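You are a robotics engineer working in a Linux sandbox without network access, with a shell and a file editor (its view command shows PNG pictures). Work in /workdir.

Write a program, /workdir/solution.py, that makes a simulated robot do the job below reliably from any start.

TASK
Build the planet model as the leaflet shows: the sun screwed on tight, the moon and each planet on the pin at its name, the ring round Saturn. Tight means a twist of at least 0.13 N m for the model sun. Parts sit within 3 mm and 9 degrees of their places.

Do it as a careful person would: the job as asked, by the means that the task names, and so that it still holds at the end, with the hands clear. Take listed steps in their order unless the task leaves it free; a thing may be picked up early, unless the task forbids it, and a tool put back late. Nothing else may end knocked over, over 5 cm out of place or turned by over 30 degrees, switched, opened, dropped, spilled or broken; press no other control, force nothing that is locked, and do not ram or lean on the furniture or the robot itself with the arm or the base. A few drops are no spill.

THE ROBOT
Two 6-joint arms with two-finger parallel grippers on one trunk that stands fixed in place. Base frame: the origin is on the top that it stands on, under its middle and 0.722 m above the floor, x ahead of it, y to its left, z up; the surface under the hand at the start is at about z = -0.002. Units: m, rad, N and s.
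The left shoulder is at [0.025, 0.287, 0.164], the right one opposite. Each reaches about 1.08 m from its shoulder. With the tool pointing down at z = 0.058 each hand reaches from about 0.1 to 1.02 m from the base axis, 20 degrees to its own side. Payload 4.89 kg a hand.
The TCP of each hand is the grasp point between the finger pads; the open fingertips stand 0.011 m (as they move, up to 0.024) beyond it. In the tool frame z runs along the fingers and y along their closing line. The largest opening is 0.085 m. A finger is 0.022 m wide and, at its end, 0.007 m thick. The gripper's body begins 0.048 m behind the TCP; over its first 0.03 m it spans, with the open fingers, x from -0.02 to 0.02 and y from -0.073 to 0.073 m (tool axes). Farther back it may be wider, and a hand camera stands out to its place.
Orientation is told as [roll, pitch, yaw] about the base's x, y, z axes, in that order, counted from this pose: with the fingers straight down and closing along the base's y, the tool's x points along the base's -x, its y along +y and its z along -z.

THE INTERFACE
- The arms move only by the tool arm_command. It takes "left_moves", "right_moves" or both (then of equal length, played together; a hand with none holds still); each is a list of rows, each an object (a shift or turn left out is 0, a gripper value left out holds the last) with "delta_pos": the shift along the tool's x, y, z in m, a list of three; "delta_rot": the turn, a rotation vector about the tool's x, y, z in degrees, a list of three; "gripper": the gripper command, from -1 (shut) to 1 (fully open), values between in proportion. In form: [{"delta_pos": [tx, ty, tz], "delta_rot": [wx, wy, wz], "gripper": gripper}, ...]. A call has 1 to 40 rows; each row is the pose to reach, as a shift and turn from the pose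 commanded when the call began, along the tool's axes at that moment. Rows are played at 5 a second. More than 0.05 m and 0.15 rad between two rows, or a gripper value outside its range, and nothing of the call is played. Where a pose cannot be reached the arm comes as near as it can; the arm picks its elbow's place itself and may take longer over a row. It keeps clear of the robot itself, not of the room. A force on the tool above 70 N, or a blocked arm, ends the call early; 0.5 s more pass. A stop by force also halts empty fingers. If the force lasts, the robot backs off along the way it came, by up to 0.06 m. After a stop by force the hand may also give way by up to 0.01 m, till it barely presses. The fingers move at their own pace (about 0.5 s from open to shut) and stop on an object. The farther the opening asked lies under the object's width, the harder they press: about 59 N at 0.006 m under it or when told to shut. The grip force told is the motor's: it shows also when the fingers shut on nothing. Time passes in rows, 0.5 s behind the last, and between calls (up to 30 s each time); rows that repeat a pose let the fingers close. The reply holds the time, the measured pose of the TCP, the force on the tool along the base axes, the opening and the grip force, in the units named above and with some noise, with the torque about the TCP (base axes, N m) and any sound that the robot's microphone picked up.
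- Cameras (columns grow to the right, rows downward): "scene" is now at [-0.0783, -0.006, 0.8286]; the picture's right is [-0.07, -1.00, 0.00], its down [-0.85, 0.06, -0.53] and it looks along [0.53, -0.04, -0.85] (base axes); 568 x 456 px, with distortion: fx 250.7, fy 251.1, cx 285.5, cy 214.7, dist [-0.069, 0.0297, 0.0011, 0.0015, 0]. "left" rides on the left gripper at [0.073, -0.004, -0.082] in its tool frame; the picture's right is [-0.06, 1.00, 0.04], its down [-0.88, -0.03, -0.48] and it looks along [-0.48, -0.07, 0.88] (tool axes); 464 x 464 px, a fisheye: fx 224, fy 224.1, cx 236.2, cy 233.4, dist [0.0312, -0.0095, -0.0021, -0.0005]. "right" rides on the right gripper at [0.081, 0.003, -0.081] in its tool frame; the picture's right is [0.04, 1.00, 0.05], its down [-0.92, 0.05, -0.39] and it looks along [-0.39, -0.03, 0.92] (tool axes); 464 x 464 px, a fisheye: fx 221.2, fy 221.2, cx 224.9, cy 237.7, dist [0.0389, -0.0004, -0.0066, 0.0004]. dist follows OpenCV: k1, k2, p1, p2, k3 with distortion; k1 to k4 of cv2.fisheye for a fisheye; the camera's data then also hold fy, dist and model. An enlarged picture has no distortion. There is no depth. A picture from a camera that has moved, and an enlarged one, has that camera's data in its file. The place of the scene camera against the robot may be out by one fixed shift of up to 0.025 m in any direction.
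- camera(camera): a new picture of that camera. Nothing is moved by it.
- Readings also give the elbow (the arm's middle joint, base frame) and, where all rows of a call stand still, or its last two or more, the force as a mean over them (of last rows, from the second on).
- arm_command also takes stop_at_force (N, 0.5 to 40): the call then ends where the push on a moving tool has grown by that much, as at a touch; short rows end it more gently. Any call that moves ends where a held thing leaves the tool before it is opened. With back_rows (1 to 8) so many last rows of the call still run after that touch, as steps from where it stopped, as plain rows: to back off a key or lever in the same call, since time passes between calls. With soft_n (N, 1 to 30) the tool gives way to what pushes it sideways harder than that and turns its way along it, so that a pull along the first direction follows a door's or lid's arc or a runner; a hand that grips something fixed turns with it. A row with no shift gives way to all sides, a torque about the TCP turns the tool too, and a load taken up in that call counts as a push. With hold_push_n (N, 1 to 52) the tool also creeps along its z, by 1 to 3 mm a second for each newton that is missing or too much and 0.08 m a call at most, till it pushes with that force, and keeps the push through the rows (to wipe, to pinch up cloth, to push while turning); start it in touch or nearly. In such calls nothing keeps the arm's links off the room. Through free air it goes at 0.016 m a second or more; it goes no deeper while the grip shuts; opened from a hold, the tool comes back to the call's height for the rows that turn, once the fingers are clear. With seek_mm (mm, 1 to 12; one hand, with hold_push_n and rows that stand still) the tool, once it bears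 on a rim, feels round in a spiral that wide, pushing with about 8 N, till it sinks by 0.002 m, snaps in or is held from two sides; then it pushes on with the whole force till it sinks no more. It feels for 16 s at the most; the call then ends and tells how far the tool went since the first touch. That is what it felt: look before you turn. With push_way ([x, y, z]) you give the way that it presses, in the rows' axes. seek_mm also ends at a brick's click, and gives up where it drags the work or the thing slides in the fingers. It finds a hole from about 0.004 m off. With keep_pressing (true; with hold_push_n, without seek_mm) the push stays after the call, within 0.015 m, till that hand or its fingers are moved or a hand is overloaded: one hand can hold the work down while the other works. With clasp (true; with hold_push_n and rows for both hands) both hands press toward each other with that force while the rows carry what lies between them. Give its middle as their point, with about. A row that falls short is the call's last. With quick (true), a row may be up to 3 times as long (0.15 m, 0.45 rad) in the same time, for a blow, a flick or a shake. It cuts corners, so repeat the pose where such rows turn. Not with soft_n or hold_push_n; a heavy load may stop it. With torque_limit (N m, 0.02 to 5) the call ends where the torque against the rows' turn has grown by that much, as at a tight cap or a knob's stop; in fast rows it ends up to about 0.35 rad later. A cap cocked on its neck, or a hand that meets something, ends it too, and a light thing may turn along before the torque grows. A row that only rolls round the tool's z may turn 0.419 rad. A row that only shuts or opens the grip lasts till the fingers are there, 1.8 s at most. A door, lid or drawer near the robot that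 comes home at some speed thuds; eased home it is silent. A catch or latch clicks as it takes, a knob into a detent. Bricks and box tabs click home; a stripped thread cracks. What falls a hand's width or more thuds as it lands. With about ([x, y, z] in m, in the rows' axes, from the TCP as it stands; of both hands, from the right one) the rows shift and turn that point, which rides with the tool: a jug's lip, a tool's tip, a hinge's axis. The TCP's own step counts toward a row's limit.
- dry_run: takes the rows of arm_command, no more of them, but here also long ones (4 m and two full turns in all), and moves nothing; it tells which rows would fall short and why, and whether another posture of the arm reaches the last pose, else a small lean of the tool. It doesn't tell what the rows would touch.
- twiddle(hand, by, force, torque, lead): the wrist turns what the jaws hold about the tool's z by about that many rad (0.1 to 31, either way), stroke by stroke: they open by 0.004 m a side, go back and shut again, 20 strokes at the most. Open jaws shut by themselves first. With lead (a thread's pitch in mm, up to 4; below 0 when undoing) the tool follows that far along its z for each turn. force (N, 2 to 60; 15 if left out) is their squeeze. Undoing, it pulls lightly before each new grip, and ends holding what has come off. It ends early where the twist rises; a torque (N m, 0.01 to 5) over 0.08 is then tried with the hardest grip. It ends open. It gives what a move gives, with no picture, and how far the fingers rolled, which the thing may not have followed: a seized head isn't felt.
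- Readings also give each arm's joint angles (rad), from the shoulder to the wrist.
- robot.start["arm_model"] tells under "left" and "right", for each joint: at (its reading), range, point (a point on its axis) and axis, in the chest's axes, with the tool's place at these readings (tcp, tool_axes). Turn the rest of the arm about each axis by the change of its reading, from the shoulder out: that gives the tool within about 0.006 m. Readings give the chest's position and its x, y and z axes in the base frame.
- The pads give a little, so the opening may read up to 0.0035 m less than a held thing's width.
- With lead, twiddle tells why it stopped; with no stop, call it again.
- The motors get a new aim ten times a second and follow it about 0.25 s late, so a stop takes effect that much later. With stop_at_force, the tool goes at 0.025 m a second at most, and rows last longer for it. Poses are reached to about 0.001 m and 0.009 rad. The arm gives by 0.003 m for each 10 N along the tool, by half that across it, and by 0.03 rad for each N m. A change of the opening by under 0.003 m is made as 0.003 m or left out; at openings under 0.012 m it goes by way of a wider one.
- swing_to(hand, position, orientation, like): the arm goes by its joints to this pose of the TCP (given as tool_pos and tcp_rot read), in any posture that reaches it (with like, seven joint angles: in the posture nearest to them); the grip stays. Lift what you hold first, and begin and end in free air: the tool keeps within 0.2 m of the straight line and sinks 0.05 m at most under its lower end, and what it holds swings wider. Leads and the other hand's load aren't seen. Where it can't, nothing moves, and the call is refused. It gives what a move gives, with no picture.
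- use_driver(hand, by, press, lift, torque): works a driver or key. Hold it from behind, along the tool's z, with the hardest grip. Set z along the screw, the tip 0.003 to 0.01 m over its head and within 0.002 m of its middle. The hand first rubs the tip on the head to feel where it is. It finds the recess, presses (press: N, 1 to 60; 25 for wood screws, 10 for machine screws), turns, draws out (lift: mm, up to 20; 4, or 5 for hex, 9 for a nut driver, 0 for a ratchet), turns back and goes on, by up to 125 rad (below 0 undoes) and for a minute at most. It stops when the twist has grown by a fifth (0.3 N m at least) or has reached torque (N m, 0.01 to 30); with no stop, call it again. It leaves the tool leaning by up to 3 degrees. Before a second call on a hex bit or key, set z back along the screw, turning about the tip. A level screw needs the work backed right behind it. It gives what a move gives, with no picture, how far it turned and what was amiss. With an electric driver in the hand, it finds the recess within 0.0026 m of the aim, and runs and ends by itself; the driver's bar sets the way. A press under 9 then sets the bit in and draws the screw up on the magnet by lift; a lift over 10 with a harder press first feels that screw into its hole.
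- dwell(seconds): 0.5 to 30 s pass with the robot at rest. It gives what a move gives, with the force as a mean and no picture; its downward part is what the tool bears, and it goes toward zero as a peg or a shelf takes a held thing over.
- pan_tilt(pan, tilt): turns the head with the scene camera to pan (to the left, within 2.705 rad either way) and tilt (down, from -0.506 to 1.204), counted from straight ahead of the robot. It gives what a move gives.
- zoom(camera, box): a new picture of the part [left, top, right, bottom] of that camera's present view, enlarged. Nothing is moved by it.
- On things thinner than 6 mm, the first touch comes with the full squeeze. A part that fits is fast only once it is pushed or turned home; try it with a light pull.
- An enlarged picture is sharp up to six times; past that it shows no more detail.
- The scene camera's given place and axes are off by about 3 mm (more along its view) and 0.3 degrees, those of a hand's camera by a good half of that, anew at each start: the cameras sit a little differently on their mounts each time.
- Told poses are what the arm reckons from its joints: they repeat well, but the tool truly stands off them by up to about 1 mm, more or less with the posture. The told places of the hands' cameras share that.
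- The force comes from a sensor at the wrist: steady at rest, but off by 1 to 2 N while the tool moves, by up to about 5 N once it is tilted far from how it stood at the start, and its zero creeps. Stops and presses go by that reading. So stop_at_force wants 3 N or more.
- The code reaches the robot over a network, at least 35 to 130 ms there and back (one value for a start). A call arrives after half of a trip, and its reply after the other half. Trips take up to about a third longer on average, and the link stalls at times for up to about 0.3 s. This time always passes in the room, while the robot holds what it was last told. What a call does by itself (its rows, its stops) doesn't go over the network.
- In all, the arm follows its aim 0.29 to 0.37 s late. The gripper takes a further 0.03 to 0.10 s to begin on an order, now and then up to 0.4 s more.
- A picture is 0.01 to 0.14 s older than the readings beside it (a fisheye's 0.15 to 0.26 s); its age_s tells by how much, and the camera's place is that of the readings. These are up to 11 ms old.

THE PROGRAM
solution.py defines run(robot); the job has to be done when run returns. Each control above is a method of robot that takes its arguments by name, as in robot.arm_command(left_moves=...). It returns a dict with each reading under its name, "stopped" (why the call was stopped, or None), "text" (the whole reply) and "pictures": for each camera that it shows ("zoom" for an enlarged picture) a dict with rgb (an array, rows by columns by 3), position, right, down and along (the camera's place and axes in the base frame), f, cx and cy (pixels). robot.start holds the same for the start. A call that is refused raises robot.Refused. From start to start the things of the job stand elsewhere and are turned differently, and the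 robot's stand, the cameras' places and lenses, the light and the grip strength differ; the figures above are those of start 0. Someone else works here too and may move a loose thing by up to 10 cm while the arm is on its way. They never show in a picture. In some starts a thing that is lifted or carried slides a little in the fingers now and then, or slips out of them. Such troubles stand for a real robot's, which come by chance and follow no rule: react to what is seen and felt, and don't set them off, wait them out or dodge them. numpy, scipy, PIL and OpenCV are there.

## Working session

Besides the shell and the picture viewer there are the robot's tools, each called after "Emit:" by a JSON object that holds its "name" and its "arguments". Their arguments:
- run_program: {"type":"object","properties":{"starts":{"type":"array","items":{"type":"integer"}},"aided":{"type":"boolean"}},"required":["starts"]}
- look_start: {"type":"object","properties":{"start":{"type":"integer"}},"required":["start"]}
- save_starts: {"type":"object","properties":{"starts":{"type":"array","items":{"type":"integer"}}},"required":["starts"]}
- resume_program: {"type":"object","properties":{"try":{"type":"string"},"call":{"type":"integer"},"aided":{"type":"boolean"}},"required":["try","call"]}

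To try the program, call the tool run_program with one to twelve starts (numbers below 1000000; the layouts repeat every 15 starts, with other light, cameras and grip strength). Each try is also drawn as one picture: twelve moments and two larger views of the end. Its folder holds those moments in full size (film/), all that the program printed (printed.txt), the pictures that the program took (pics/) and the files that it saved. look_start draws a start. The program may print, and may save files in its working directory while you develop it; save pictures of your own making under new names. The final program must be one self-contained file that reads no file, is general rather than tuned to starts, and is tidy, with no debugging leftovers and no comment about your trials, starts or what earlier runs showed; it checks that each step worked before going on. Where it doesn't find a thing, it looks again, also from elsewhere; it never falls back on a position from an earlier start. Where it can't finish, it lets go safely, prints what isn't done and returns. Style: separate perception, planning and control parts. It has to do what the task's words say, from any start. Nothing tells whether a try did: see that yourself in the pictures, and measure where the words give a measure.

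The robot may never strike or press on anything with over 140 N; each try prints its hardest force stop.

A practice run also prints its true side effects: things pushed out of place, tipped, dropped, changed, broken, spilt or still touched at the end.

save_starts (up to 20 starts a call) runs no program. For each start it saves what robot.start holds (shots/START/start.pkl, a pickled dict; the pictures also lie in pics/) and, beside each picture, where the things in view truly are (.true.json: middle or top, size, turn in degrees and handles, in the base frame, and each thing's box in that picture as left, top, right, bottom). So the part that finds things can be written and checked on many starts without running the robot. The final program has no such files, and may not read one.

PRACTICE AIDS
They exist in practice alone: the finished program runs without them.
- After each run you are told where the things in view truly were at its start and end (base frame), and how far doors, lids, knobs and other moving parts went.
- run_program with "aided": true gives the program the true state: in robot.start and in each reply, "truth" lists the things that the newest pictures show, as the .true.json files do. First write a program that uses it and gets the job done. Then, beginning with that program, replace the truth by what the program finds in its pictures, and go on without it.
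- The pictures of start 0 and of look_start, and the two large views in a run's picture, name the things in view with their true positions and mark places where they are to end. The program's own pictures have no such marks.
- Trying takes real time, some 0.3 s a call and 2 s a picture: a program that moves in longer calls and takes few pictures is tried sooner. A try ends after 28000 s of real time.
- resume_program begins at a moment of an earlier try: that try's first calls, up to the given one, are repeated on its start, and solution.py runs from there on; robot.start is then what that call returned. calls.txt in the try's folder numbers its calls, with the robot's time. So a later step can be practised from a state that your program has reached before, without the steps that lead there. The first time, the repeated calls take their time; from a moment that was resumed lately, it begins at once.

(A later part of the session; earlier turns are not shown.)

View /tmp/t.png

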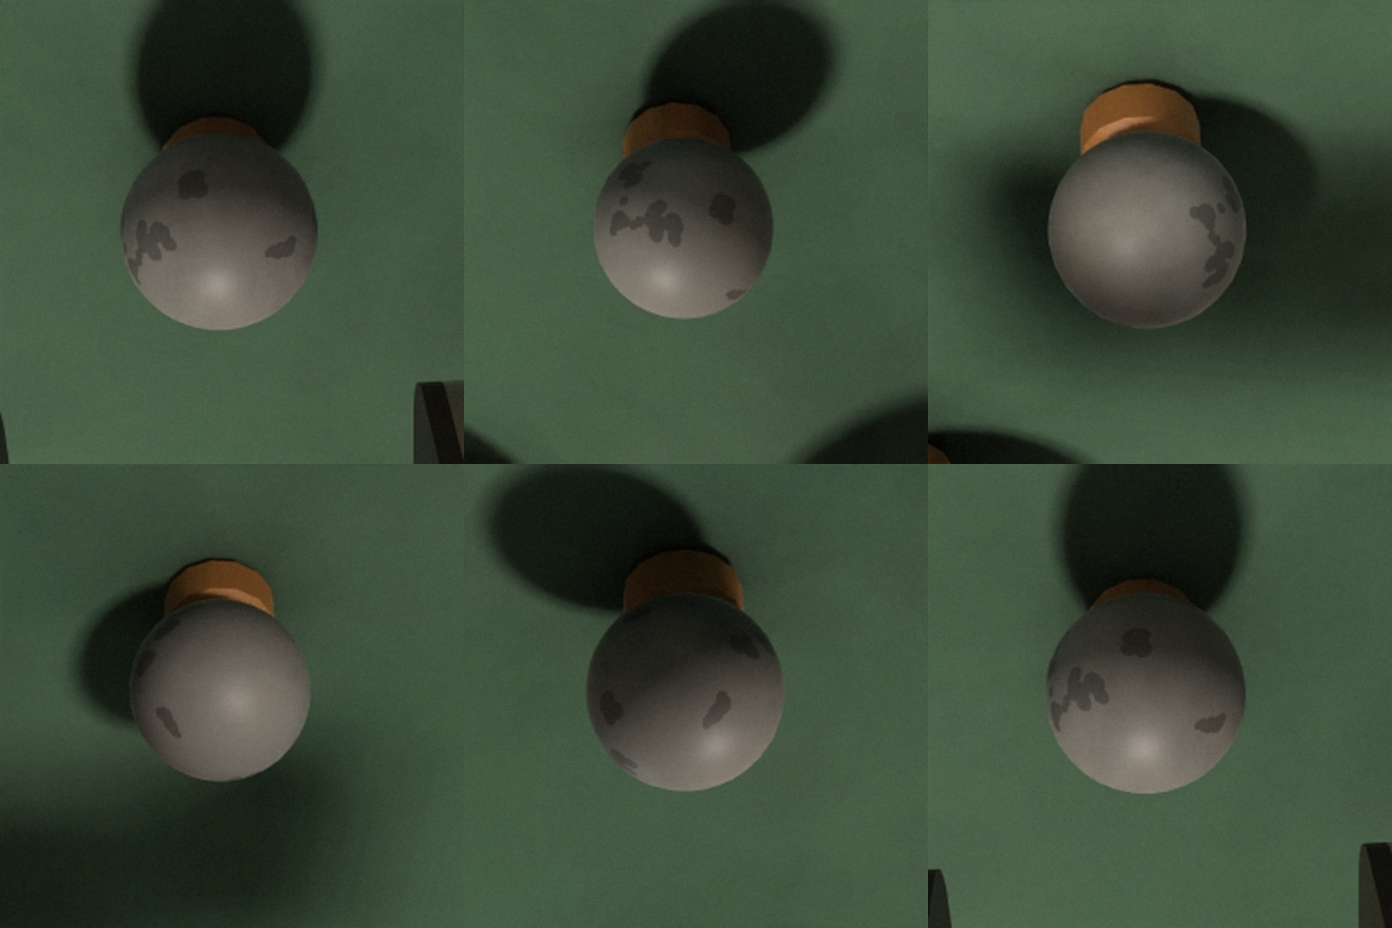

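```bash
cd /workdir; ls; wc -l src/*.py; ls runs | tail -20
```

```text
__pycache__
dev
lay
mk.sh
mont.py
pics
runs
shots
solution.py
src
src_v1
start0
tl.py
  229 src/a_head.py
  303 src/b_kit.py
   82 src/c_hand.py
  167 src/d_view.py
  119 src/e_base.py
  190 src/f_parts.py
  333 src/g_plan.py
  145 src/h_control.py
  392 src/i_job.py
 1960 total
030_start73
031_start75
031_start77
031_start79
031_start83
032_start75
032_start77
032_start78
032_start80
033_start75
033_start77
033_start80
034_start75
034_start77
034_start83
034_start86
035_start100
035_start86
035_start87
035_start91
```

```bash
cd /workdir; cat src/h_control.py src/i_job.py
```

```text
# ======================================================================================
# Control
# ======================================================================================

class Arm:
    """Moves one arm and keeps its newest readings."""

    def __init__(self, robot, side):
        self.robot, self.side, self.readings = robot, side, robot.start

    def _read(self, name):
        return np.array(self.readings[f"{self.side}_{name}"])

    @property
    def pose(self):
        axes = Rotation.from_euler("xyz", self._read("tcp_rot")).as_matrix() @ FINGERS_DOWN
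        joints = self._read("joint angles")
        return Pose.of(self._read("tool_pos"), axes, yaw_near=joints[6] - joints[0])

    @property
    def opening(self):
        return float(self._read("gripper_width"))

    @property
    def twist(self):
        """The torque against a clockwise turn, as seen from above."""
        return self._read("ft_torque")[2]

    def _play(self, rows, **options):
        try:
            self.readings = self.robot.arm_command(**{f"{self.side}_moves": rows}, **options)
        except self.robot.Refused as refusal:
            raise Trouble(f"a move was refused: {refusal}") from refusal
        return self.readings["stopped"]

    def follow(self, poses, **options):
        """Go through the poses; returns why the arm stopped early, if it did."""
        for first in range(0, len(poses), 40):
            start = self.pose
            rows = [{"delta_pos": start.to_tool(pose.pos).tolist(),
                     "delta_rot": np.degrees(rotation_vector(start.axes.T @ pose.axes)).tolist()}
                    for pose in poses[first:first + 40]]
            if self._play(rows, **options):
                break
        return self.readings["stopped"]

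    def go(self, *goals, stride=0.04, **options):
        """Go straight from goal to goal; returns why the arm stopped early, if it did."""
        legs = zip([self.pose, *goals], goals)
        return self.follow([pose for start, goal in legs for pose in start.steps_to(goal, stride)],
                           **options)

    def settle(self, goal):
        """Close the last small gap to a goal."""
        for _ in range(3):
            if norm((self.pose.pos - goal.pos) * (1, 1, 0.5)) > 0.7 * MM:
                self.go(goal, stride=5 * MM)

    def press_down(self, force, seconds):
        self._play([{}] * (5 * seconds), hold_push_n=force,
                   push_way=(-UP @ self.pose.axes).tolist())

    def set_opening(self, opening):
        self._play([{"gripper": float(np.clip(2 * opening / FULL_OPENING - 1, -1, 1))}])

    def rest(self, seconds=0.5):
        self.readings = self.robot.dwell(seconds=seconds)


class Eye:
    """Takes enlarged pictures with the camera of one hand."""

    def __init__(self, robot, arm):
        self.robot, self.arm = robot, arm
        self.fisheye = robot.camera(camera=arm.side)["pictures"][arm.side]
        lens = Lens.of(self.fisheye)
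        self.place = arm.pose.to_tool(lens.pos)
        self.axes = arm.pose.axes.T @ lens.axes
        self.mount_error = np.zeros(6)

    def covers(self, pose, target):
        """Whether the target is well within the picture when the hand has this pose."""
        return slant(unit(pose.to_tool(target) - self.place) @ self.axes) < 0.5

    def _box_round(self, target, radius):
        """The part of the fisheye picture that shows a sphere."""
        local = (self.arm.pose.to_tool(target) - self.place) @ self.axes
        rim = Contour.circle(local, radius, unit(local), 16).points
        rim[:, 2] = np.maximum(rim[:, 2], 0.4 * norm(rim))
        data = self.fisheye
        matrix = np.array([[data["f"], 0, data["cx"]], [0, data["fy"], data["cy"]], [0, 0, 1]])
        pixels = cv2.fisheye.distortPoints((rim[:, :2] / rim[:, 2:])[None], matrix,
                                           np.array(data["dist"], float))[0]
        pixels = np.clip(pixels, 0, data["rgb"].shape[1::-1])
        return [*pixels.min(0).tolist(), *pixels.max(0).tolist()]

    def look(self, target, radius, hiding=(), base=None):
        """A view of a sphere round the target; some bulks and the base may be in the way."""
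        self.arm.rest()
        try:
            reply = self.robot.zoom(camera=self.arm.side, box=self._box_round(target, radius))
        except self.robot.Refused as refusal:
            raise Trouble(f"a picture was refused: {refusal}") from refusal
        picture = reply["pictures"]["zoom"]
        return View(picture["rgb"], Lens.of(picture).remounted(self.mount_error), self.arm.pose,
                    HandShape(self.arm.opening, self.place),
                    [sphere for bulk in hiding for sphere in bulk
                     if norm(sphere[:3] - target) > sphere[3]], base)


class Rig:
    """The working arm with its camera, what it holds, and what is known of the scene."""
    PARKED = tilted(np.array([0.32, -0.11, 0.82]), 0.55, -1.5)
    WATCHING = tilted(np.array([0.36, -0.06, 0.4]), 0.7, -1.0)
    CLEAR_HEIGHT = 0.36

    def __init__(self, robot):
        self.arm, self.idle_arm = Arm(robot, "left"), Arm(robot, "right")
        self.eye, self.idle_eye = Eye(robot, self.arm), Eye(robot, self.idle_arm)
        self.reach = Reach(robot.start)
        self.scene = self.planner = self.hold = None

    @property
    def hand(self):
        return HandShape(self.arm.opening, self.eye.place)

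    def gets_over(self, spot):
        """Whether the hand can work over this spot, clear of the trunk."""
        return self.reach.allows(Pose(spot, 0.0)) and spot[0] > 0.2

    def raise_arms(self):
        for arm in (self.idle_arm, self.arm):
            arm.go(arm.pose.moved(max(0.0, self.CLEAR_HEIGHT - arm.pose.pos[2]) * UP))
        self.idle_arm.go(self.PARKED)

    def travel(self, goal):
        """Go to a pose through free air."""
        if self.planner:
            stopped = self.arm.follow(self.planner.way(self.arm.pose, goal, self.hand, self.hold))
        else:
            stopped = self.arm.go(goal)
        if stopped or norm(self.arm.pose.pos - goal.pos) > 8 * MM:
            raise Trouble(f"the arm did not get to its goal ({stopped})")


# ======================================================================================
# The job: finding things
# ======================================================================================

class Scout:
    """Carries the camera about and keeps the scene up to date."""
    WORK_CENTRE = np.array([0.45, -0.05, 0.0])
    STRAY = 2.5 * MM    # how far a mounted part may seem to be from its seat

    def __init__(self, rig):
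        self.rig, self.eye, self.reach = rig, rig.eye, rig.reach

    @property
    def scene(self):
        return self.rig.scene

    def viewpoint(self, target, height, side, tilt=0.0):
        """A pose over the target with the camera on one side of it, counted from outward."""
        towards = bearing(self.reach.outward(target)) + side
        pos = target + height * (UP + np.tan(tilt) * heading(towards))
        pose = self.reach.nearest(tilted(pos, towards + np.pi, -tilt))
        if self.rig.planner:
            rise = max(0.0, -self.rig.planner.headroom(pose, self.rig.hand))
            pose = self.rig.planner.above(pose, rise)
        return self.reach.unwound(pose)

    def look(self, target, radius, but=None):
        """A view of the target, in which the base and all parts but one may hide things."""
        return self.eye.look(target, radius, self.scene.bulks(but), self.scene.base)

    def look_round(self, target, radius, height, sides, tilt=0.0, at=None):
        """Views of the target, or of a part at it, from those sides that the arm gets to."""
        views = []
        for side in sides:
            try:
                pose = self.viewpoint(target, height, side, tilt)
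                if not self.eye.covers(pose, target):
                    pose = self.viewpoint(target, height, side)
                self.rig.travel(pose)
                views.append(self.look(target, radius, at) if at else self.eye.look(target, radius))
            except Trouble:
                continue
        return views

    def find_base(self):
        """The base, a view of it, and wide views of what is round it."""
        for shift, side in (((0, 0, 0), 1.6), ((0.1, 0.25, 0), 2.6), ((0.2, -0.15, 0), -1.6)):
            near = self.WORK_CENTRE + shift
            wide = self.look_round(near, 0.4, 0.33, [side])
            rough = spot_base(wide, near)
            views = self.look_round(rough.centre, 0.19, 0.25, [1.6])
            base = recognise_base(views, rough)
            if base:
                return base, views, wide + [self.eye.look(base.centre, 0.45)]
        raise Trouble("the base of the model is nowhere to be seen")

    def explore(self):
        """Find the base, true the camera on it, and find the board and the parts."""
        base, views, wide = self.find_base()
        views += self.look_round(base.centre, 0.13, 0.12, (0.4, 2.6), tilt=0.45)
        views += self.look_round(base.centre, 0.09, 0.08, (3.6, 5.7, 1.5))
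        base, self.eye.mount_error = calibrate(views, base)
        self.rig.scene = Scene(base, find_board(wide, base), kit_parts(base.scale))
        self.rig.planner = Planner(self.reach, self.scene, self.eye.place)
        self.survey()

    def survey(self):
        """Find the parts that wait in their racks, the large ones first."""
        scene, views = self.scene, []
        for end in (-1, 1):
            middle = scene.board.to_room([0.34 * end * scene.board.size[0], 0, 0])
            views += self.look_round(middle, 0.15, 0.17, (0.4, 1.9, 4.5)[::end])
        spots = grid(scene.board.centre, 0.45, 2 * MM)
        spots = spots[(scene.board.beyond(spots) < 0) & (scene.base.beyond(spots) > 0)]
        for part in sorted(scene.parts, key=lambda part: -part.form.radius - part.form.foot):
            seen = find_racked(views, part, spots)
            if seen:
                part.centre = seen.centre
                spots = spots[norm((spots - seen.centre) * LEVEL) > part.form.radius + 5 * MM]
        scene.add_racks()

    def stations(self, first):
        """Spots from over which the board and the table in reach round it can be searched."""
        board = self.scene.board
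        spots = board.to_room(list(product((-0.55, -0.33, -0.11, 0.11, 0.33, 0.55),
                                           (-0.3, -0.1, 0.1, 0.3), [0])))
        spots = [spot for spot in spots if board.beyond(spot) < 0 or self.rig.gets_over(spot)]
        return [first, *sorted(spots, key=lambda spot: norm(spot - first) + board.beyond(spot))]

    def search(self, part):
        """Find a part that is not where it was: first near there, then all over."""
        scene = self.scene
        last = scene.board.centre if part.centre is None else part.centre
        known = [replace(part, centre=last),
                 replace(part, centre=scene.seat(part) + 3 * MM * UP, axis=UP)]
        part.centre = None
        for station in self.stations(scene.board.under(last)):
            views = self.look_round(station, 0.16, 0.22, (0.4, 1.9, 4.5), at=part)
            spots = scene.open_spots(station, 0.18, 3 * MM)
            sightings = [find_racked(views, part, spots), find_fallen(views, part, spots),
                         *(find_near(views, guess, 4 * MM, 4 * MM) for guess in known)]
            for seen in sorted(filter(None, sightings), key=lambda seen: -seen.merit):
                if self.examine(part, seen):
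                    part.doubtful, part.tumbled = False, type(part.form) is Ball
                    return
        raise Trouble(f"{part.name} is nowhere to be seen")

    def examine(self, part, seen):
        """Take a close look from all round at how the part lies; returns whether it is there."""
        def believe(seen):
            found = seen and replace(part, centre=seen.centre, axis=seen.axis)
            found = found and self.scene.may_be(found)
            part.centre, part.axis = (seen.centre, seen.axis) if found else (None, UP)
            return found

        if not believe(seen):
            return False
        views = self.look_round(part.middle, part.form.extent + 8 * MM, 0.06,
                                (3.6, 5.2, 0.4, 2.0), tilt=0.35, at=part)
        return believe(find_lie(views, part))

    def sight_part(self, part):
        """Look at the part from where the hand hovers; returns how far it is from where it was."""
        view = self.look(part.centre, part.form.extent + 13 * MM, part)
        seen = find_near([view], part, 8 * MM, 0)
        if not seen:
            raise Trouble(f"{part.name} is not where it was")
        shift, part.centre = seen.centre - part.centre, seen.centre
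        return shift

    def sight_hold(self):
        """Look at how the part lies between the pads."""
        hold, pose = self.rig.hold, self.rig.arm.pose
        part = hold.part
        view = self.eye.look(pose.to_room(hold.centre), part.form.extent + 11 * MM)
        part.centre, part.axis = view.pose.to_room(hold.centre), view.pose.axes @ hold.axis
        seen = find_held(view, part)
        if seen:
            part.centre, part.axis = seen.centre, seen.axis
            self.rig.hold = Hold.of(view.pose, part)
        if norm(self.rig.hold.centre - hold.centre) > 4 * MM:
            raise Trouble(f"{part.name} has slid far in the fingers")

    def sight_underside(self):
        """Show the held ball to the other hand's camera, to see which way its hole points."""
        rig, hold, watching = self.rig, self.rig.hold, self.rig.WATCHING
        centre = watching.to_room(-1.2 * rig.idle_eye.place)
        lean = 0.8 * heading(watching.yaw + np.pi / 2)
        poses = [self.reach.unwound(Pose(centre, watching.yaw + roll, lean))
                 for roll in (-0.5, 0.5, np.pi - 0.5, np.pi + 0.5)]
        poses.sort(key=lambda pose: pose.yaw)
        poses = [pose.placing(hold.centre, centre) for pose in poses]
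        rig.travel(poses[0])
        rig.idle_arm.go(watching)
        sightings = []
        try:
            for pose in poses:
                rig.arm.go(pose)
                view = rig.idle_eye.look(centre, hold.part.form.radius + 12 * MM)
                seen = find_shown(view, replace(hold.part, centre=centre))
                sightings.append(seen and replace(seen, axis=seen.axis @ rig.arm.pose.axes))
        finally:
            rig.idle_arm.go(rig.PARKED)
        seen = best_of(sightings)
        if seen:
            rig.hold = replace(hold, axis=seen.axis)

    def sight_base(self, part):
        """Look at the base round the part's site, from where the hand hovers."""
        scene = self.scene
        base = track_base([self.look(scene.base.site(part.site), 0.07)], scene.base)
        if not base:
            self.inspect()
            raise Trouble("the base was not seen where it had been")
        scene.move_base(base)

    def check_seat(self, part):
        self.sight_base(part)
        self.sight_part(part)
        if norm(part.centre - self.scene.seat(part)) > self.STRAY:
            raise Trouble(f"{part.name} does not sit in its place")

    def inspect(self):
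        """Look the model over; a part that is off its seat counts as mounted no longer."""
        scene = self.scene
        views = self.look_round(scene.base.centre, 0.17, 0.2, (4.5, 0.4, 1.9))
        base = track_base(views, scene.base)
        if not base:
            base, views, wide = self.find_base()
            views += self.look_round(base.centre, 0.17, 0.2, (4.5, 0.4, 1.9))
            base = track_base(views, Base(scene.base.under(base.centre), base.yaw, scene.base.size))
            if not base:
                raise Trouble("the views of the base do not agree")
            scene.board = find_board(wide, base)
        scene.move_base(base)
        for site in SITES:
            for part in reversed(scene.parts):
                if part.site == site and part.centre is not None and scene.at_seat(part):
                    seen = find_near(views, part, 3 * MM, 2 * MM)
                    if seen and norm(seen.centre - scene.seat(part)) < self.STRAY:
                        break
                    part.mounted, part.doubtful = False, True


# ======================================================================================
# The job: mounting the parts
# ======================================================================================

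class Builder:
    """Mounts the parts one by one, and takes up again what goes wrong."""
    TOUCH, PUSH, SEATING = 7.0, 15.0, 21.0      # N
    SNUG, TIGHT, HOME = 0.08, 0.2, 0.32         # N m
    STROKE = 4.2                                # rad
    PROBES = np.array([(0, 0, 0), (1.5, 0, 0), (-1.5, 0, 0), (3, 0, 0), (-3, 0, 0), (0, 1.5, 0),
                       (0, -1.5, 0)]) * MM
    ROUNDS, ATTEMPTS = 2, 9

    def __init__(self, rig, scout):
        self.rig, self.scout, self.arm = rig, scout, rig.arm
        self.scene, self.planner = rig.scene, rig.planner

    def check_grip(self, part):
        if not 2 * part.form.radius - 4 * MM < self.arm.opening < part.form.width + 2 * MM:
            raise Trouble(f"{part.name} is not between the fingers")

    def grip(self, part):
        arm, planner = self.arm, self.planner
        grasp = planner.grasp(part)
        self.rig.travel(planner.above(grasp))
        arm.set_opening(part.form.width + planner.JAW_GAP)
        grasp = grasp.moved(self.scout.sight_part(part))
        if arm.go(planner.above(grasp, UNSEATED), grasp, stride=5 * MM, stop_at_force=self.TOUCH):
            if norm(arm.pose.pos - grasp.pos) > 2 * MM:
                raise Trouble(f"the hand met something on its way to {part.name}")
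        else:
            arm.settle(grasp)
        self.rig.hold = Hold.of(arm.pose, part)
        arm.set_opening(0)
        self.check_grip(part)

    def let_go(self, part):
        self.rig.hold = None
        self.arm.set_opening(part.form.width + self.planner.JAW_GAP)
        self.arm.go(self.planner.above(self.arm.pose), stride=0.015)

    def park(self, part, nested=False):
        """Leave the held part on a free spot of the board or in a nest, to take it anew."""
        arm, hold, scene = self.arm, self.rig.hold, self.scene
        part.centre = arm.pose.to_room(hold.centre)
        pose = self.planner.parking(hold, arm.pose,
                                    scene.nests() if nested else [scene.free_spot(part)])
        self.rig.travel(self.planner.above(pose, 20 * MM))
        arm.go(pose.moved(-10 * MM * UP), stride=MM, stop_at_force=4)
        part.centre, part.axis = arm.pose.to_room(hold.centre), arm.pose.axes @ hold.axis
        part.doubtful |= not nested
        self.let_go(part)

    def insert(self, part, pose):
        """Carry the part onto its pin or into its hole; where it misses, lift it and try beside."""
        arm, engagement = self.arm, part.form.engagement
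        self.rig.travel(self.planner.above(pose))
        self.check_grip(part)
        self.scout.sight_hold()
        self.scout.sight_base(part)
        home = self.rig.hold.resting(self.scene.footing(part), pose.yaw)

        def engaged():
            return arm.pose.pos[2] - home.pos[2] < (0.7 if part.screwed else 0.45) * engagement

        for probe in self.PROBES @ turn(home.yaw * UP).T:
            entry = home.moved(probe + (engagement + 4 * MM) * UP)
            arm.go(entry, stride=0.012)
            arm.settle(entry)
            self.check_grip(part)
            arm.go(home.moved(probe - 3 * MM * UP), stride=1.2 * MM, stop_at_force=self.TOUCH)
            if not engaged():
                arm.press_down(self.PUSH, 2)
            self.check_grip(part)
            if engaged():
                return
            arm.go(arm.pose.moved((engagement + 6 * MM) * UP), stride=4 * MM)
        raise Trouble(f"{part.name} does not go onto its place")

    def screw_on(self, part):
        """Turn the sun down its thread stroke by stroke, then tighten it in small steps."""
        arm = self.arm
        over = self.scene.seat(part) + (fingertip_reach(part.form.width) - 8 * MM) * UP
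        wound = Pose(over, bearing(self.rig.reach.outward(over)) + 2.5)
        snug = False
        for _ in range(10):
            arm.set_opening(part.form.width + self.planner.JAW_GAP)
            arm.go(Pose(over, arm.pose.yaw), wound)
            arm.settle(wound)
            arm.rest()
            slack = arm.twist
            arm.set_opening(0)
            self.check_grip(part)
            if snug and self.tighten(slack):
                return
            arm.press_down(5, 1)
            lead = THREAD_PITCH * self.STROKE / (2 * np.pi)
            unwound = replace(arm.pose.moved(-lead * UP), yaw=wound.yaw - self.STROKE)
            snug = arm.follow(arm.pose.steps_to(unwound, 1, 0.11), torque_limit=self.SNUG)
        raise Trouble("the sun does not get tight")

    def tighten(self, slack):
        """Turn on in small steps, to the thread's stop at most; returns whether it is tight."""
        arm = self.arm
        for step in range(60):
            arm.follow([replace(arm.pose, yaw=arm.pose.yaw - 0.01)] * 3)
            twist = arm.twist - slack
            if twist > self.HOME or (step > 5 and twist < 0.03):
                break
        return twist > self.TIGHT

    def advance(self, part):
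        """Mount the part, or else bring it to where it can be taken better."""
        arm = self.arm
        if part.centre is None or part.doubtful:
            self.scout.search(part)
        self.grip(part)
        if not self.scene.at_seat(part):
            arm.go(self.planner.above(arm.pose, UNSEATED), stride=4 * MM)
            self.check_grip(part)
            if part.tumbled and self.rig.hold.axis[2] < 0:
                self.scout.sight_underside()
            pose = self.planner.setting(self.rig.hold, arm.pose, self.scene.footing(part))
            if pose is None:
                self.park(part, nested=type(part.form) is Ball)
                return
            self.insert(part, pose)
        self.rig.hold = None
        part.centre, part.axis = self.scene.seat(part), UP
        if part.screwed:
            self.screw_on(part)
        else:
            arm.press_down(self.SEATING, 2)
        self.let_go(part)
        self.scout.check_seat(part)
        part.mounted = True

    def free_hand(self, part):
        """Open the hand; what it still holds is set down first."""
        arm, hold = self.arm, self.rig.hold
        arm.rest()
        if hold and arm.opening > 2.5 * MM:
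            try:
                arm.go(self.planner.above(arm.pose, UNSEATED), stride=5 * MM)
                return self.park(part)
            except Trouble:
                arm.go(arm.pose.moved(-arm.pose.pos * UP), stride=4 * MM, stop_at_force=4)
        if hold:
            part.centre = arm.pose.to_room(hold.centre)
        return self.let_go(part)

    def mount(self, part):
        for _ in range(self.ATTEMPTS):
            if part.mounted or not all(other.mounted for other in self.scene.under(part)):
                return
            try:
                self.advance(part)
            except Trouble as trouble:
                print(f"Trouble: {trouble}.")
                if part.centre is None:
                    return
                part.doubtful = True
                self.free_hand(part)
                self.arm.set_opening(FULL_OPENING)
                self.scout.inspect()

    def build(self):
        for _ in range(self.ROUNDS):
            for part in self.scene.parts:
                self.mount(part)
            self.arm.set_opening(FULL_OPENING)
            self.scout.inspect()
            if all(part.mounted for part in self.scene.parts):
                return


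def run(robot):
    rig = Rig(robot)
    scout = Scout(rig)
    try:
        rig.raise_arms()
        scout.explore()
        Builder(rig, scout).build()
    except Trouble as trouble:
        print(f"Stopped: {trouble}.")
    parts = rig.scene.parts if rig.scene else kit_parts(1.0)
    missing = [part.name for part in parts if not part.mounted]
    print(f"Not mounted: {', '.join(missing)}." if missing else "The planet model is built.")
```

```bash
cd /workdir; cat src/a_head.py src/g_plan.py
```

```text
"""Builds the planet model that the leaflet shows.

The left arm does the work and looks with its own camera; for far parts its hand leans outward.
The right arm is drawn up out of the way, clear of the leaflet. Its camera serves only to see the
hole of a ball that has fallen and been picked up again.

Layout of this file: geometry, the kit, the hand, perception, planning, control, the job.
"""
from dataclasses import astuple, dataclass, field, replace
from functools import cached_property, lru_cache
from itertools import combinations, product

import cv2
import numpy as np
from scipy.ndimage import gaussian_filter1d, map_coordinates
from scipy.spatial.transform import Rotation

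# ======================================================================================
# Geometry
# ======================================================================================

MM = 1e-3
UP = np.array([0.0, 0.0, 1.0])
LEVEL = np.array([1.0, 1.0, 0.0])
FINGERS_DOWN = np.diag([-1.0, 1.0, -1.0])


class Trouble(Exception):
    """A step did not go as it should."""


def norm(vectors):
    return np.linalg.norm(vectors, axis=-1)


def unit(vectors):
    return vectors / np.maximum(norm(vectors), 1e-12)[..., None]


def wrap(angle):
    return (angle + np.pi) % (2 * np.pi) - np.pi


def heading(angle):
    """Level unit vector(s) at that angle from the x axis."""
    return np.stack([np.cos(angle), np.sin(angle), np.zeros_like(angle, float)], -1)


def bearing(vector):
    return np.arctan2(vector[1], vector[0])


def turn(rotation_vector):
    return cv2.Rodrigues(np.asarray(rotation_vector, float))[0]


def rotation_vector(matrix):
    return Rotation.from_matrix(matrix).as_rotvec()


def turn_between(start, end):
    """Rotation vector of the shortest turn from one unit vector to another."""
    across = np.cross(start, end)
    return unit(across) * np.arctan2(norm(across), start @ end)


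def slant(axis):
    """The angle between unit vector(s) and the upright."""
    return np.arccos(np.clip(axis[..., 2], -1, 1))


def spheres(centres, radius):
    """Spheres as rows of x, y, z and radius."""
    return np.c_[centres, np.full(len(centres), radius)]


def gaps(some, others, along=(1, 1, 1)):
    """The table of gaps between some spheres and others, measured along the chosen axes."""
    return norm((some[:, None, :3] - others[:, :3]) * along) - some[:, 3:] - others[:, 3]


def grid(centre, span, step):
    """Points of a level square grid that lie within span of the centre."""
    ticks = step * np.arange(-int(span / step), int(span / step) + 1)
    offsets = np.stack(np.meshgrid(ticks, ticks, [0.0]), -1).reshape(-1, 3)
    return centre + offsets[norm(offsets) <= span]


def directions(count):
    """Unit vectors spread evenly over the sphere."""
    heights = np.linspace(1, -1, count)[:, None]
    return np.sqrt(1 - heights ** 2) * heading(2.4 * np.arange(count)) + heights * UP


@dataclass(frozen=True)
class Pose:
    """A pose of the TCP: fingers down, turned by yaw, then tipped by the rotation vector lean."""
    pos: np.ndarray
    yaw: float
    lean: np.ndarray = field(default_factory=lambda: np.zeros(3))

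    @classmethod
    def of(cls, pos, axes, yaw_near=0.0):
        lean = turn_between(-UP, axes[:, 2])
        yaw = bearing(-turn(-lean) @ axes[:, 0])
        return cls(np.asarray(pos, float), yaw_near + wrap(yaw - yaw_near), lean)

    @cached_property
    def axes(self):
        return turn(self.lean) @ turn(self.yaw * UP) @ FINGERS_DOWN

    def moved(self, shift):
        return replace(self, pos=self.pos + shift)

    def to_room(self, points):
        return self.pos + points @ self.axes.T

    def to_tool(self, points):
        return (points - self.pos) @ self.axes

    def placing(self, tool_point, room_point):
        """The pose with these axes that puts a point of the tool at a point of the room."""
        return self.moved(room_point - self.to_room(tool_point))

    def steps_to(self, goal, stride, swing=0.13):
        """Poses on the straight way to the goal, at most stride and swing apart."""
        turning = abs(goal.yaw - self.yaw) + norm(goal.lean - self.lean)
        count = int(max(norm(goal.pos - self.pos) / stride, turning / swing)) + 1
        return [Pose(self.pos + share * (goal.pos - self.pos),
                     self.yaw + share * (goal.yaw - self.yaw),
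                     self.lean + share * (goal.lean - self.lean))
                for share in np.arange(1, count + 1) / count]


@dataclass(frozen=True)
class Slab:
    """A level rectangle: the top of the board or of the model's base."""
    centre: np.ndarray
    yaw: float
    size: np.ndarray

    def to_room(self, points):
        return self.centre + np.asarray(points) @ turn(self.yaw * UP).T

    def to_slab(self, points):
        return (points - self.centre) @ turn(self.yaw * UP)

    def under(self, point):
        """The spot of the slab's plane that lies under the point."""
        return point * LEVEL + self.centre * UP

    def beyond(self, points):
        """How far points lie outside the rectangle, seen from above; below zero inside it."""
        return (np.abs(self.to_slab(points)[..., :2]) - self.size / 2).max(-1)

    def hides(self, points, eye):
        depth = self.centre[2] - points[..., 2:]
        crossings = points + (eye - points) * depth / (eye[2] - points[..., 2:])
        return (depth[..., 0] > 3 * MM) & (self.beyond(crossings) < 0)


@dataclass(frozen=True)
class Contour:
    """Points on the edges of a thing, the edges' directions, and which of the points can be seen.

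    Those marked as drawn lie on a thin bright line instead of a step. Leading array axes count
    places at which the thing is tried.
    """
    points: np.ndarray
    tangents: np.ndarray
    shown: np.ndarray
    drawn: np.ndarray

    @classmethod
    def of(cls, points, tangents):
        everywhere = np.ones(points.shape[:-1], bool)
        return cls(points, np.broadcast_to(tangents, points.shape), everywhere, ~everywhere)

    @classmethod
    def circle(cls, centre, radius, axis, count):
        first = unit(np.cross(axis, (0.8, 0.6, -0.1)))[..., None, :]
        second = np.cross(axis[..., None, :], first)
        angles = np.linspace(0, 2 * np.pi, count, endpoint=False)[:, None]
        spokes = np.cos(angles) * first + np.sin(angles) * second
        return cls.of(centre[..., None, :] + np.asarray(radius)[..., None, None] * spokes,
                      np.cos(angles) * second - np.sin(angles) * first)

    @classmethod
    def rim(cls, centre, radius, normal, eye, count):
        """What shows of the rim of a cylinder's end, whose face looks along the normal."""
        rim = cls.circle(centre, radius, normal, count)
        near = ((rim.points - centre[..., None, :]) * (eye - rim.points)).sum(-1) > 0
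        return rim.only(near | ((eye - rim.points) @ normal > 0))

    @classmethod
    def segment(cls, start, end, count):
        return cls.of(np.linspace(start, end, count, axis=-2), unit(end - start)[..., None, :])

    @classmethod
    def sphere(cls, centre, radius, eye, count):
        sine = radius / norm(eye - centre)
        return cls.circle(centre + (eye - centre) * np.asarray(sine ** 2)[..., None],
                          radius * np.sqrt(1 - sine ** 2), unit(eye - centre), count)

    @classmethod
    def flanks(cls, start, end, radius, eye, count):
        """The two sides of a cylinder, unless it is seen end on."""
        across = np.cross(unit(end - start), eye - start)
        side = radius * unit(across)
        flanks = (cls.segment(start + side, end + side, count // 2)
                  + cls.segment(start - side, end - side, count // 2))
        return flanks.only(np.asarray(norm(across) > 3 * radius)[..., None])

    def only(self, shown):
        return replace(self, shown=self.shown & shown)

    def behind(self, centre, radius, eye):
        """Which of the points a sphere hides from the eye."""
        sight = unit(eye - self.points)
        offset = centre[..., None, :] - self.points
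        return ((offset * sight).sum(-1) > 0) & (norm(np.cross(offset, sight)) < radius)

    def __add__(self, other):
        return Contour(np.concatenate([self.points, other.points], -2),
                       np.concatenate([self.tangents, other.tangents], -2),
                       np.concatenate([self.shown, other.shown], -1),
                       np.concatenate([self.drawn, other.drawn], -1))


# ======================================================================================
# Planning
# ======================================================================================

HOVER = 50 * MM     # from this far above, the hand looks before it goes down
UNSEATED = 18 * MM  # lifted this far, a part is clear of its pin or hole


class Reach:
    """What the left arm can reach, from the lengths of its links."""

    def __init__(self, readings):
        model = readings["arm_model"]["left"]
        joints, axes = np.array(model["point"]), np.array(model["axis"])
        self.shoulder = np.array(readings["chest position"]) + joints[0]
        self.sideways = (joints[0] - joints[5]) @ axes[1]
        self.wrist = (joints[6] - joints[5]) @ axes[5]
        self.tool = (joints[5] - model["tcp"]) @ axes[6]
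        self.longest = sum(norm(np.cross(joints[end] - joints[start], axes[1]))
                           for start, end in ((1, 3), (3, 4))) - 8 * MM
        self.shortest = 0.17
        self.roll_limit = model["range"][6][1] - 0.12

    def outward(self, point):
        """The level direction in which the arm stretches when its wrist is over this point."""
        offset = (point - self.shoulder) * LEVEL
        return heading(bearing(offset) + np.arcsin(min(1.0, self.sideways / norm(offset))))

    def _wrist(self, pose):
        """Where the wrist begins, the axis about which it turns there, and the way it goes on."""
        along = pose.axes[:, 2]
        bend = pose.pos - self.tool * along
        across = np.cross(UP, self.outward(bend))
        link = unit(np.cross(along, across))
        return bend - self.wrist * link, across, link

    def _posture(self, pose):
        """The distance from the shoulder to the forearm's end, and the wrist's roll."""
        joint, across, link = self._wrist(pose)
        stretch = norm(joint + self.sideways * across - self.shoulder)
        turned = pose.yaw - bearing(np.cross(across, UP))
        return stretch, turned + wrap(bearing(-link @ pose.axes) - turned)

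    def bulk(self, pose):
        """Spheres that fill the forearm's end and the wrist, which come low when the hand leans."""
        joint, across, _ = self._wrist(pose)
        return spheres(np.linspace(joint, joint + self.sideways * across, 4), 65 * MM)

    def unwound(self, pose):
        """The same pose, with its yaw counted so that the wrist does not pass its stop."""
        roll = self._posture(pose)[1]
        return replace(pose, yaw=pose.yaw + wrap(roll) - roll)

    def allows(self, pose):
        stretch, roll = self._posture(pose)
        return self.shortest < stretch < self.longest and abs(wrap(roll)) < self.roll_limit

    def nearest(self, pose):
        """The pose, drawn in or pushed out as far as is needed to reach it."""
        for _ in range(4):
            stretch = self._posture(pose)[0]
            if self.shortest <= stretch <= self.longest:
                break
            missing = np.clip(stretch, self.shortest, self.longest) - stretch
            pose = pose.moved(1.1 * missing * self.outward(pose.pos))
        return pose


@dataclass
class Scene:
    """Where the things of the job are."""
    base: Base
    board: Slab
    parts: list
    racks: list = field(default_factory=list)       # for each rack, the spheres that fill it
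    blocks: list = field(default_factory=list)      # the tops of the rods' racks
    holes: list = field(default_factory=list)       # the mouths of the holes in those

    def add_racks(self):
        """Note the racks under the parts that have been found waiting."""
        board, scale = self.board, self.base.scale
        for part in self.parts:
            if part.centre is not None:
                spot = board.under(part.centre)
                self.racks.append(part.form.rack_bulk(spot, heading(board.yaw)))
                if isinstance(part.form, Rod):
                    self.holes.append(spot + scale * BLOCK_HEIGHT * UP)
        self.blocks = [Slab((one + other) / 2, board.yaw, scale * BLOCK_SIZE)
                       for one, other in combinations(self.holes, 2)
                       if norm(one - other) < BLOCK_SIZE[0]]

    def move_base(self, base):
        """Take the base's new place, with all that is mounted on it."""
        for part in self.parts:
            if part.mounted:
                part.centre = base.to_room(self.base.to_slab(part.centre))
        self.base = base

    def under(self, part):
        """The parts on which this one is to be mounted."""
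        return [other for other in self.parts[:self.parts.index(part)] if other.site == part.site]

    def footing(self, part):
        """The spot on which the part belongs."""
        bottom = self.base.site(part.site, POST_HEIGHT if part.site in POST_SITES else -HOLE_DEPTH)
        return bottom + sum(other.form.foot + other.form.shelf for other in self.under(part)) * UP

    def seat(self, part):
        """Where the part's centre belongs."""
        return part.form.resting(self.footing(part), UP)

    def at_seat(self, part):
        """Whether the part is on its pin or in its hole, if not yet home."""
        offset = part.centre - self.seat(part)
        return norm(offset * LEVEL) < 2.5 * MM and abs(offset[2]) < part.form.engagement

    def bulks(self, but=None):
        """For each part whose place is known, the spheres that fill it."""
        return [part.bulk() for part in self.parts if part.centre is not None and part is not but]

    def obstacles(self, but=None, spot=None):
        """Spheres that fill the parts, racks and posts, but for a part and what is at a spot."""
        posts = [spheres([self.base.site(name, height) for height in (7 * MM, 14 * MM, 22 * MM)],
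                         SUN_POST_RADIUS if name == "sun" else 5 * MM) for name in POST_SITES]
        return np.vstack([bulk for bulk in (*posts, *self.racks, *self.bulks(but))
                          if spot is None or norm(bulk[:, :2].mean(0) - spot[:2]) > 6 * MM])

    def ground(self, points, margin=0.0):
        """The height of the level top under points, with all edges moved out by a margin."""
        tops = [self.base, *self.blocks, self.board]
        return np.select([top.beyond(points) < margin for top in tops],
                         [top.centre[2] for top in tops],
                         self.board.centre[2] - self.base.scale * BOARD_HEIGHT)

    def floor(self, points):
        """The height below which the hand must not go.

        It rises round the board, as the leaflet does, but only behind a part that has rolled off.
        """
        beyond = self.board.beyond(points)
        for part in self.parts:
            if part.centre is not None and part.centre[2] < self.board.centre[2] + part.form.radius:
                strayed = self.board.beyond(part.centre) + 0.6 * part.form.radius
                beyond = beyond - max(strayed, 0) * (norm((points - part.centre) * LEVEL) < 0.16)
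        return self.ground(points, 6 * MM) + np.clip(1.9 * beyond, 0, 0.28)

    def open_spots(self, centre, span, step):
        """Spots on the ground, clear of its edges and of all parts whose place is known."""
        spots = grid(centre, span, step)
        spots[:, 2] = self.ground(spots, 4 * MM)
        spots = spots[self.ground(spots, -4 * MM) == spots[:, 2]]
        for bulk in self.bulks():
            spots = spots[gaps(spheres(spots + 10 * MM * UP, 3 * MM), bulk).min(1) > 0]
        return spots

    def may_be(self, part):
        """Whether the part can be where it seems: above ground, and not where its like is."""
        likes = [other for other in self.parts if other.centre is not None
                 and other.site != part.site and 0.75 < other.form.radius / part.form.radius < 1.33]
        return (part.middle[2] > self.ground(part.middle) and all(
            gaps(part.bulk(), other.bulk()).min() > -part.form.radius for other in likes))

    def nests(self):
        """The mouths of the empty holes for rods, in which a ball lies still at any tilt."""
        mouths = [self.base.site(name) for name in HOLE_SITES] + self.holes
        taken = gaps(spheres(mouths, HOLE_RADIUS), np.vstack(self.bulks())).min(1) < 0
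        return np.array(mouths)[~taken]

    def free_spot(self, part):
        """A place on the board near the base, with room all round for setting the part down."""
        spots = grid(self.base.centre, 0.25, 5 * MM)
        room = np.min([gaps(spheres(spots, 0), self.obstacles(part), LEVEL).min(1),
                       self.base.beyond(spots), -self.board.beyond(spots)], 0)
        merits = np.minimum(room, 45 * MM) - 0.05 * norm(spots - self.base.centre)
        return self.board.under(spots[merits.argmax()])


def tilted(pos, yaw, tilt, roll=0.0):
    """A pose tipped about the closing line so as to lift the camera, and rolled across that."""
    return Pose(pos, yaw, tilt * heading(yaw + np.pi / 2) + roll * heading(yaw))


@dataclass(frozen=True)
class Hold:
    """A part, with its centre and axis in the frame of the tool that holds it."""
    part: Part
    centre: np.ndarray
    axis: np.ndarray

    @classmethod
    def of(cls, pose, part):
        """The hold that closing the jaws gives; they bring the part to their middle."""
        return cls(part, pose.to_tool(part.centre) * (1, 0, 1), part.axis @ pose.axes)

    @cached_property
    def bulk(self):
        return self.part.form.bulk(self.centre, self.axis)

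    def resting(self, spot, yaw, slant=0.0):
        """The pose in which the part rests on a spot, upright or at a slant."""
        righting = turn_between(Pose(spot, yaw).axes @ self.axis, UP)
        pose = Pose(spot, yaw, righting - slant * unit(righting))
        return pose.placing(self.centre, self.part.form.resting(spot, pose.axes @ self.axis))


class Planner:
    """Chooses poses and ways that the arm reaches and that keep the hand clear of everything."""
    JAW_GAP = 11 * MM       # by which the open jaws are wider than the part
    AMPLE = 7 * MM          # more clearance than this is hardly better
    SCANT = 1 * MM          # less clearance than this will not do
    YAWS = np.radians(np.arange(0, 360, 7.5))
    TILTS = np.radians(np.arange(-45, 55, 3))
    ROLLS = np.radians(np.arange(-21, 22, 7))

    def __init__(self, reach, scene, lens):
        self.reach, self.scene, self.lens = reach, scene, lens
        self._hand = lru_cache(1)(lambda width: HandSweep(width, self.JAW_GAP, lens))

    def above(self, pose, rise=HOVER):
        return self.reach.nearest(pose.moved(rise * UP))

    def _ease(self, room):
        return min(room, self.AMPLE) + 0.03 * min(room, 3 * self.AMPLE)

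    def _clearance(self, pose, hold, obstacles, wanted):
        """The ease that the hand and its load have on rising from this pose; 0 if below wanted."""
        def rooms():
            yield hand.distance(pose.to_tool(obstacles[:, :3])) - obstacles[:, 3]
            corners = pose.to_room(hand.corners)
            yield 2 * (corners[:, 2] - self.scene.floor(corners) + MM)
            yield np.float64([self.reach.allows(pose.moved(rise * UP)) for rise in (0, UNSEATED)])
            wrist = self.reach.bulk(pose)
            yield gaps(wrist, obstacles)
            yield wrist[:, 2] - wrist[:, 3] - self.scene.base.centre[2]
            load = np.c_[pose.to_room(hold.bulk[:, :3]), hold.bulk[:, 3]]
            beside = gaps(load, obstacles, LEVEL).min(0) < 2 * self.SCANT
            for rise in np.arange(12, 100, 12) * MM:
                local = self.above(pose, rise).to_tool(obstacles[:, :3])
                yield hand.distance(local) - obstacles[:, 3]
                if rise > UNSEATED:
                    yield gaps(hold.bulk, np.c_[local, obstacles[:, 3]])[:, ~beside]

        hand, ease = self._hand(hold.part.form.width), np.inf
        for room in rooms():
            ease = min(ease, self._ease(room.min()))
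            if ease <= max(wanted, self.SCANT):
                return 0.0
        return ease

    def _grasps(self, part):
        """Poses in which the pads meet the part, with their drawbacks, the least first.

        A good grasp comes along the part's axis and has its centre deep in the middle of the pads.
        """
        form = part.form
        on_pads = [(0, 10 * MM)] + [(side * (PAD_WIDTH / 2 - depth), depth) for side in (-1, 0, 1)
                                    for depth in (6 * MM, min(4 * MM, form.foot))]
        grips = np.array([(*place, below) for place in on_pads
                          for below in np.arange(0, form.shank + MM, 8 * MM)])
        turns = np.array(list(product(bearing(part.axis) + self.YAWS, self.TILTS, self.ROLLS)))
        leans = Rotation.from_rotvec(turns[:, ::-1] * LEVEL)
        axis = (Rotation.from_rotvec(turns[:, :1] * UP) * leans).inv().apply(part.axis)
        askew = 3 * slant(axis) * (2 + slant(axis)) + 0.5 * norm(turns[:, 1:]) + (turns[:, 1] < 0)
        askew[abs(axis[:, 1]) > 0.07] += {Ball: 0, FlangedBall: 25}.get(type(form), np.inf)
        poor = 0.15 * (10 - grips[:, 1] / MM) ** 2 + 0.2 * (abs(grips[:, 0]) + grips[:, 2]) / MM
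        drawbacks = (askew[:, None] + poor) * MM
        for row, column in zip(*np.unravel_index(np.argsort(drawbacks, None), drawbacks.shape)):
            if np.isfinite(drawbacks[row, column]):
                aside, depth, below = grips[column]
                point = np.array([aside, 0, fingertip_reach(form.width) - depth])
                gripped = part.centre - below * part.axis
                pose = tilted(gripped, *turns[row]).placing(point, gripped)
                if self.reach.allows(pose.moved(UNSEATED * UP)):
                    yield pose, drawbacks[row, column]
                else:
                    drawbacks[row] = np.inf

    def grasp(self, part):
        """The pose in which to close the fingers on the part, having seen it from above."""
        obstacles, merit, best = self.scene.obstacles(part, part.centre), -np.inf, None
        for pose, drawback in self._grasps(part):
            if self._ease(np.inf) - drawback < merit:
                break
            ease = self._clearance(pose, Hold.of(pose, part), obstacles, merit + drawback)
            if ease:
                target = part.centre if slant(part.axis) < 0.5 else part.middle
                sight = np.linspace(target, self.above(pose).to_room(self.lens), 40)[4:]
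                if gaps(spheres(sight, 3 * MM), obstacles).min() > 0:
                    merit, best = ease - drawback, pose
        if best is None:
            raise Trouble(f"the hand cannot get at {part.name}")
        return self.reach.unwound(best)

    def setting(self, hold, start, spot, slant=0.0):
        """The pose in which the held part rests on a spot, or None if the hand has no room."""
        obstacles, merit, best = self.scene.obstacles(hold.part, spot), -np.inf, None
        for yaw in start.yaw + self.YAWS:
            pose = self.reach.unwound(hold.resting(spot, yaw, slant))
            drawback = 0.2 * MM * abs(pose.yaw - start.yaw)
            ease = norm(pose.lean) < 1 and self._clearance(pose, hold, obstacles, merit + drawback)
            if ease:
                merit, best = ease - drawback, pose
        return best

    def parking(self, hold, start, spots):
        """The pose in which to leave the held part at one of the spots, as upright as may be."""
        for fall, slant, spot in product(np.array([0, 3, 8]) * MM, hold.part.form.slants, spots):
            pose = self.setting(hold, start, spot + fall * UP, slant)
            if pose:
                return pose
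        raise Trouble(f"the hand has no room to set {hold.part.name} down")

    def headroom(self, pose, hand, hold=None):
        """How much higher than need be the hand and its load pass over what is below them."""
        points = pose.to_room(np.vstack(hand.blocks))
        obstacles = self.scene.obstacles(hold and hold.part)
        if hold:
            points = np.r_[points, pose.to_room(hold.bulk[:, :3]) - hold.bulk[:, 3:] * UP]
        near = norm(points[:, None, :2] - obstacles[:, :2]) < obstacles[:, 3] + 35 * MM
        tops = np.where(near, obstacles[:, 2] + obstacles[:, 3], -np.inf).max(1)
        return (points[:, 2] - np.maximum(tops, self.scene.floor(points))).min() - 12 * MM

    def way(self, start, goal, hand, hold):
        """Poses up from the start, over everything and down to the goal."""
        height = max(min(start.pos[2], goal.pos[2]),
                     *(pose.pos[2] - self.headroom(pose, hand, hold)
                       for pose in start.steps_to(goal, 0.02)))
        over = [pose.moved(max(0.0, height - pose.pos[2]) * UP) for pose in (start, goal)]
        poses = (start.steps_to(over[0], 0.02) + over[0].steps_to(over[1], 0.02 if hold else 0.035)
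                 + over[1].steps_to(goal, 0.02))
        return [self.reach.nearest(pose) for pose in poses]
```

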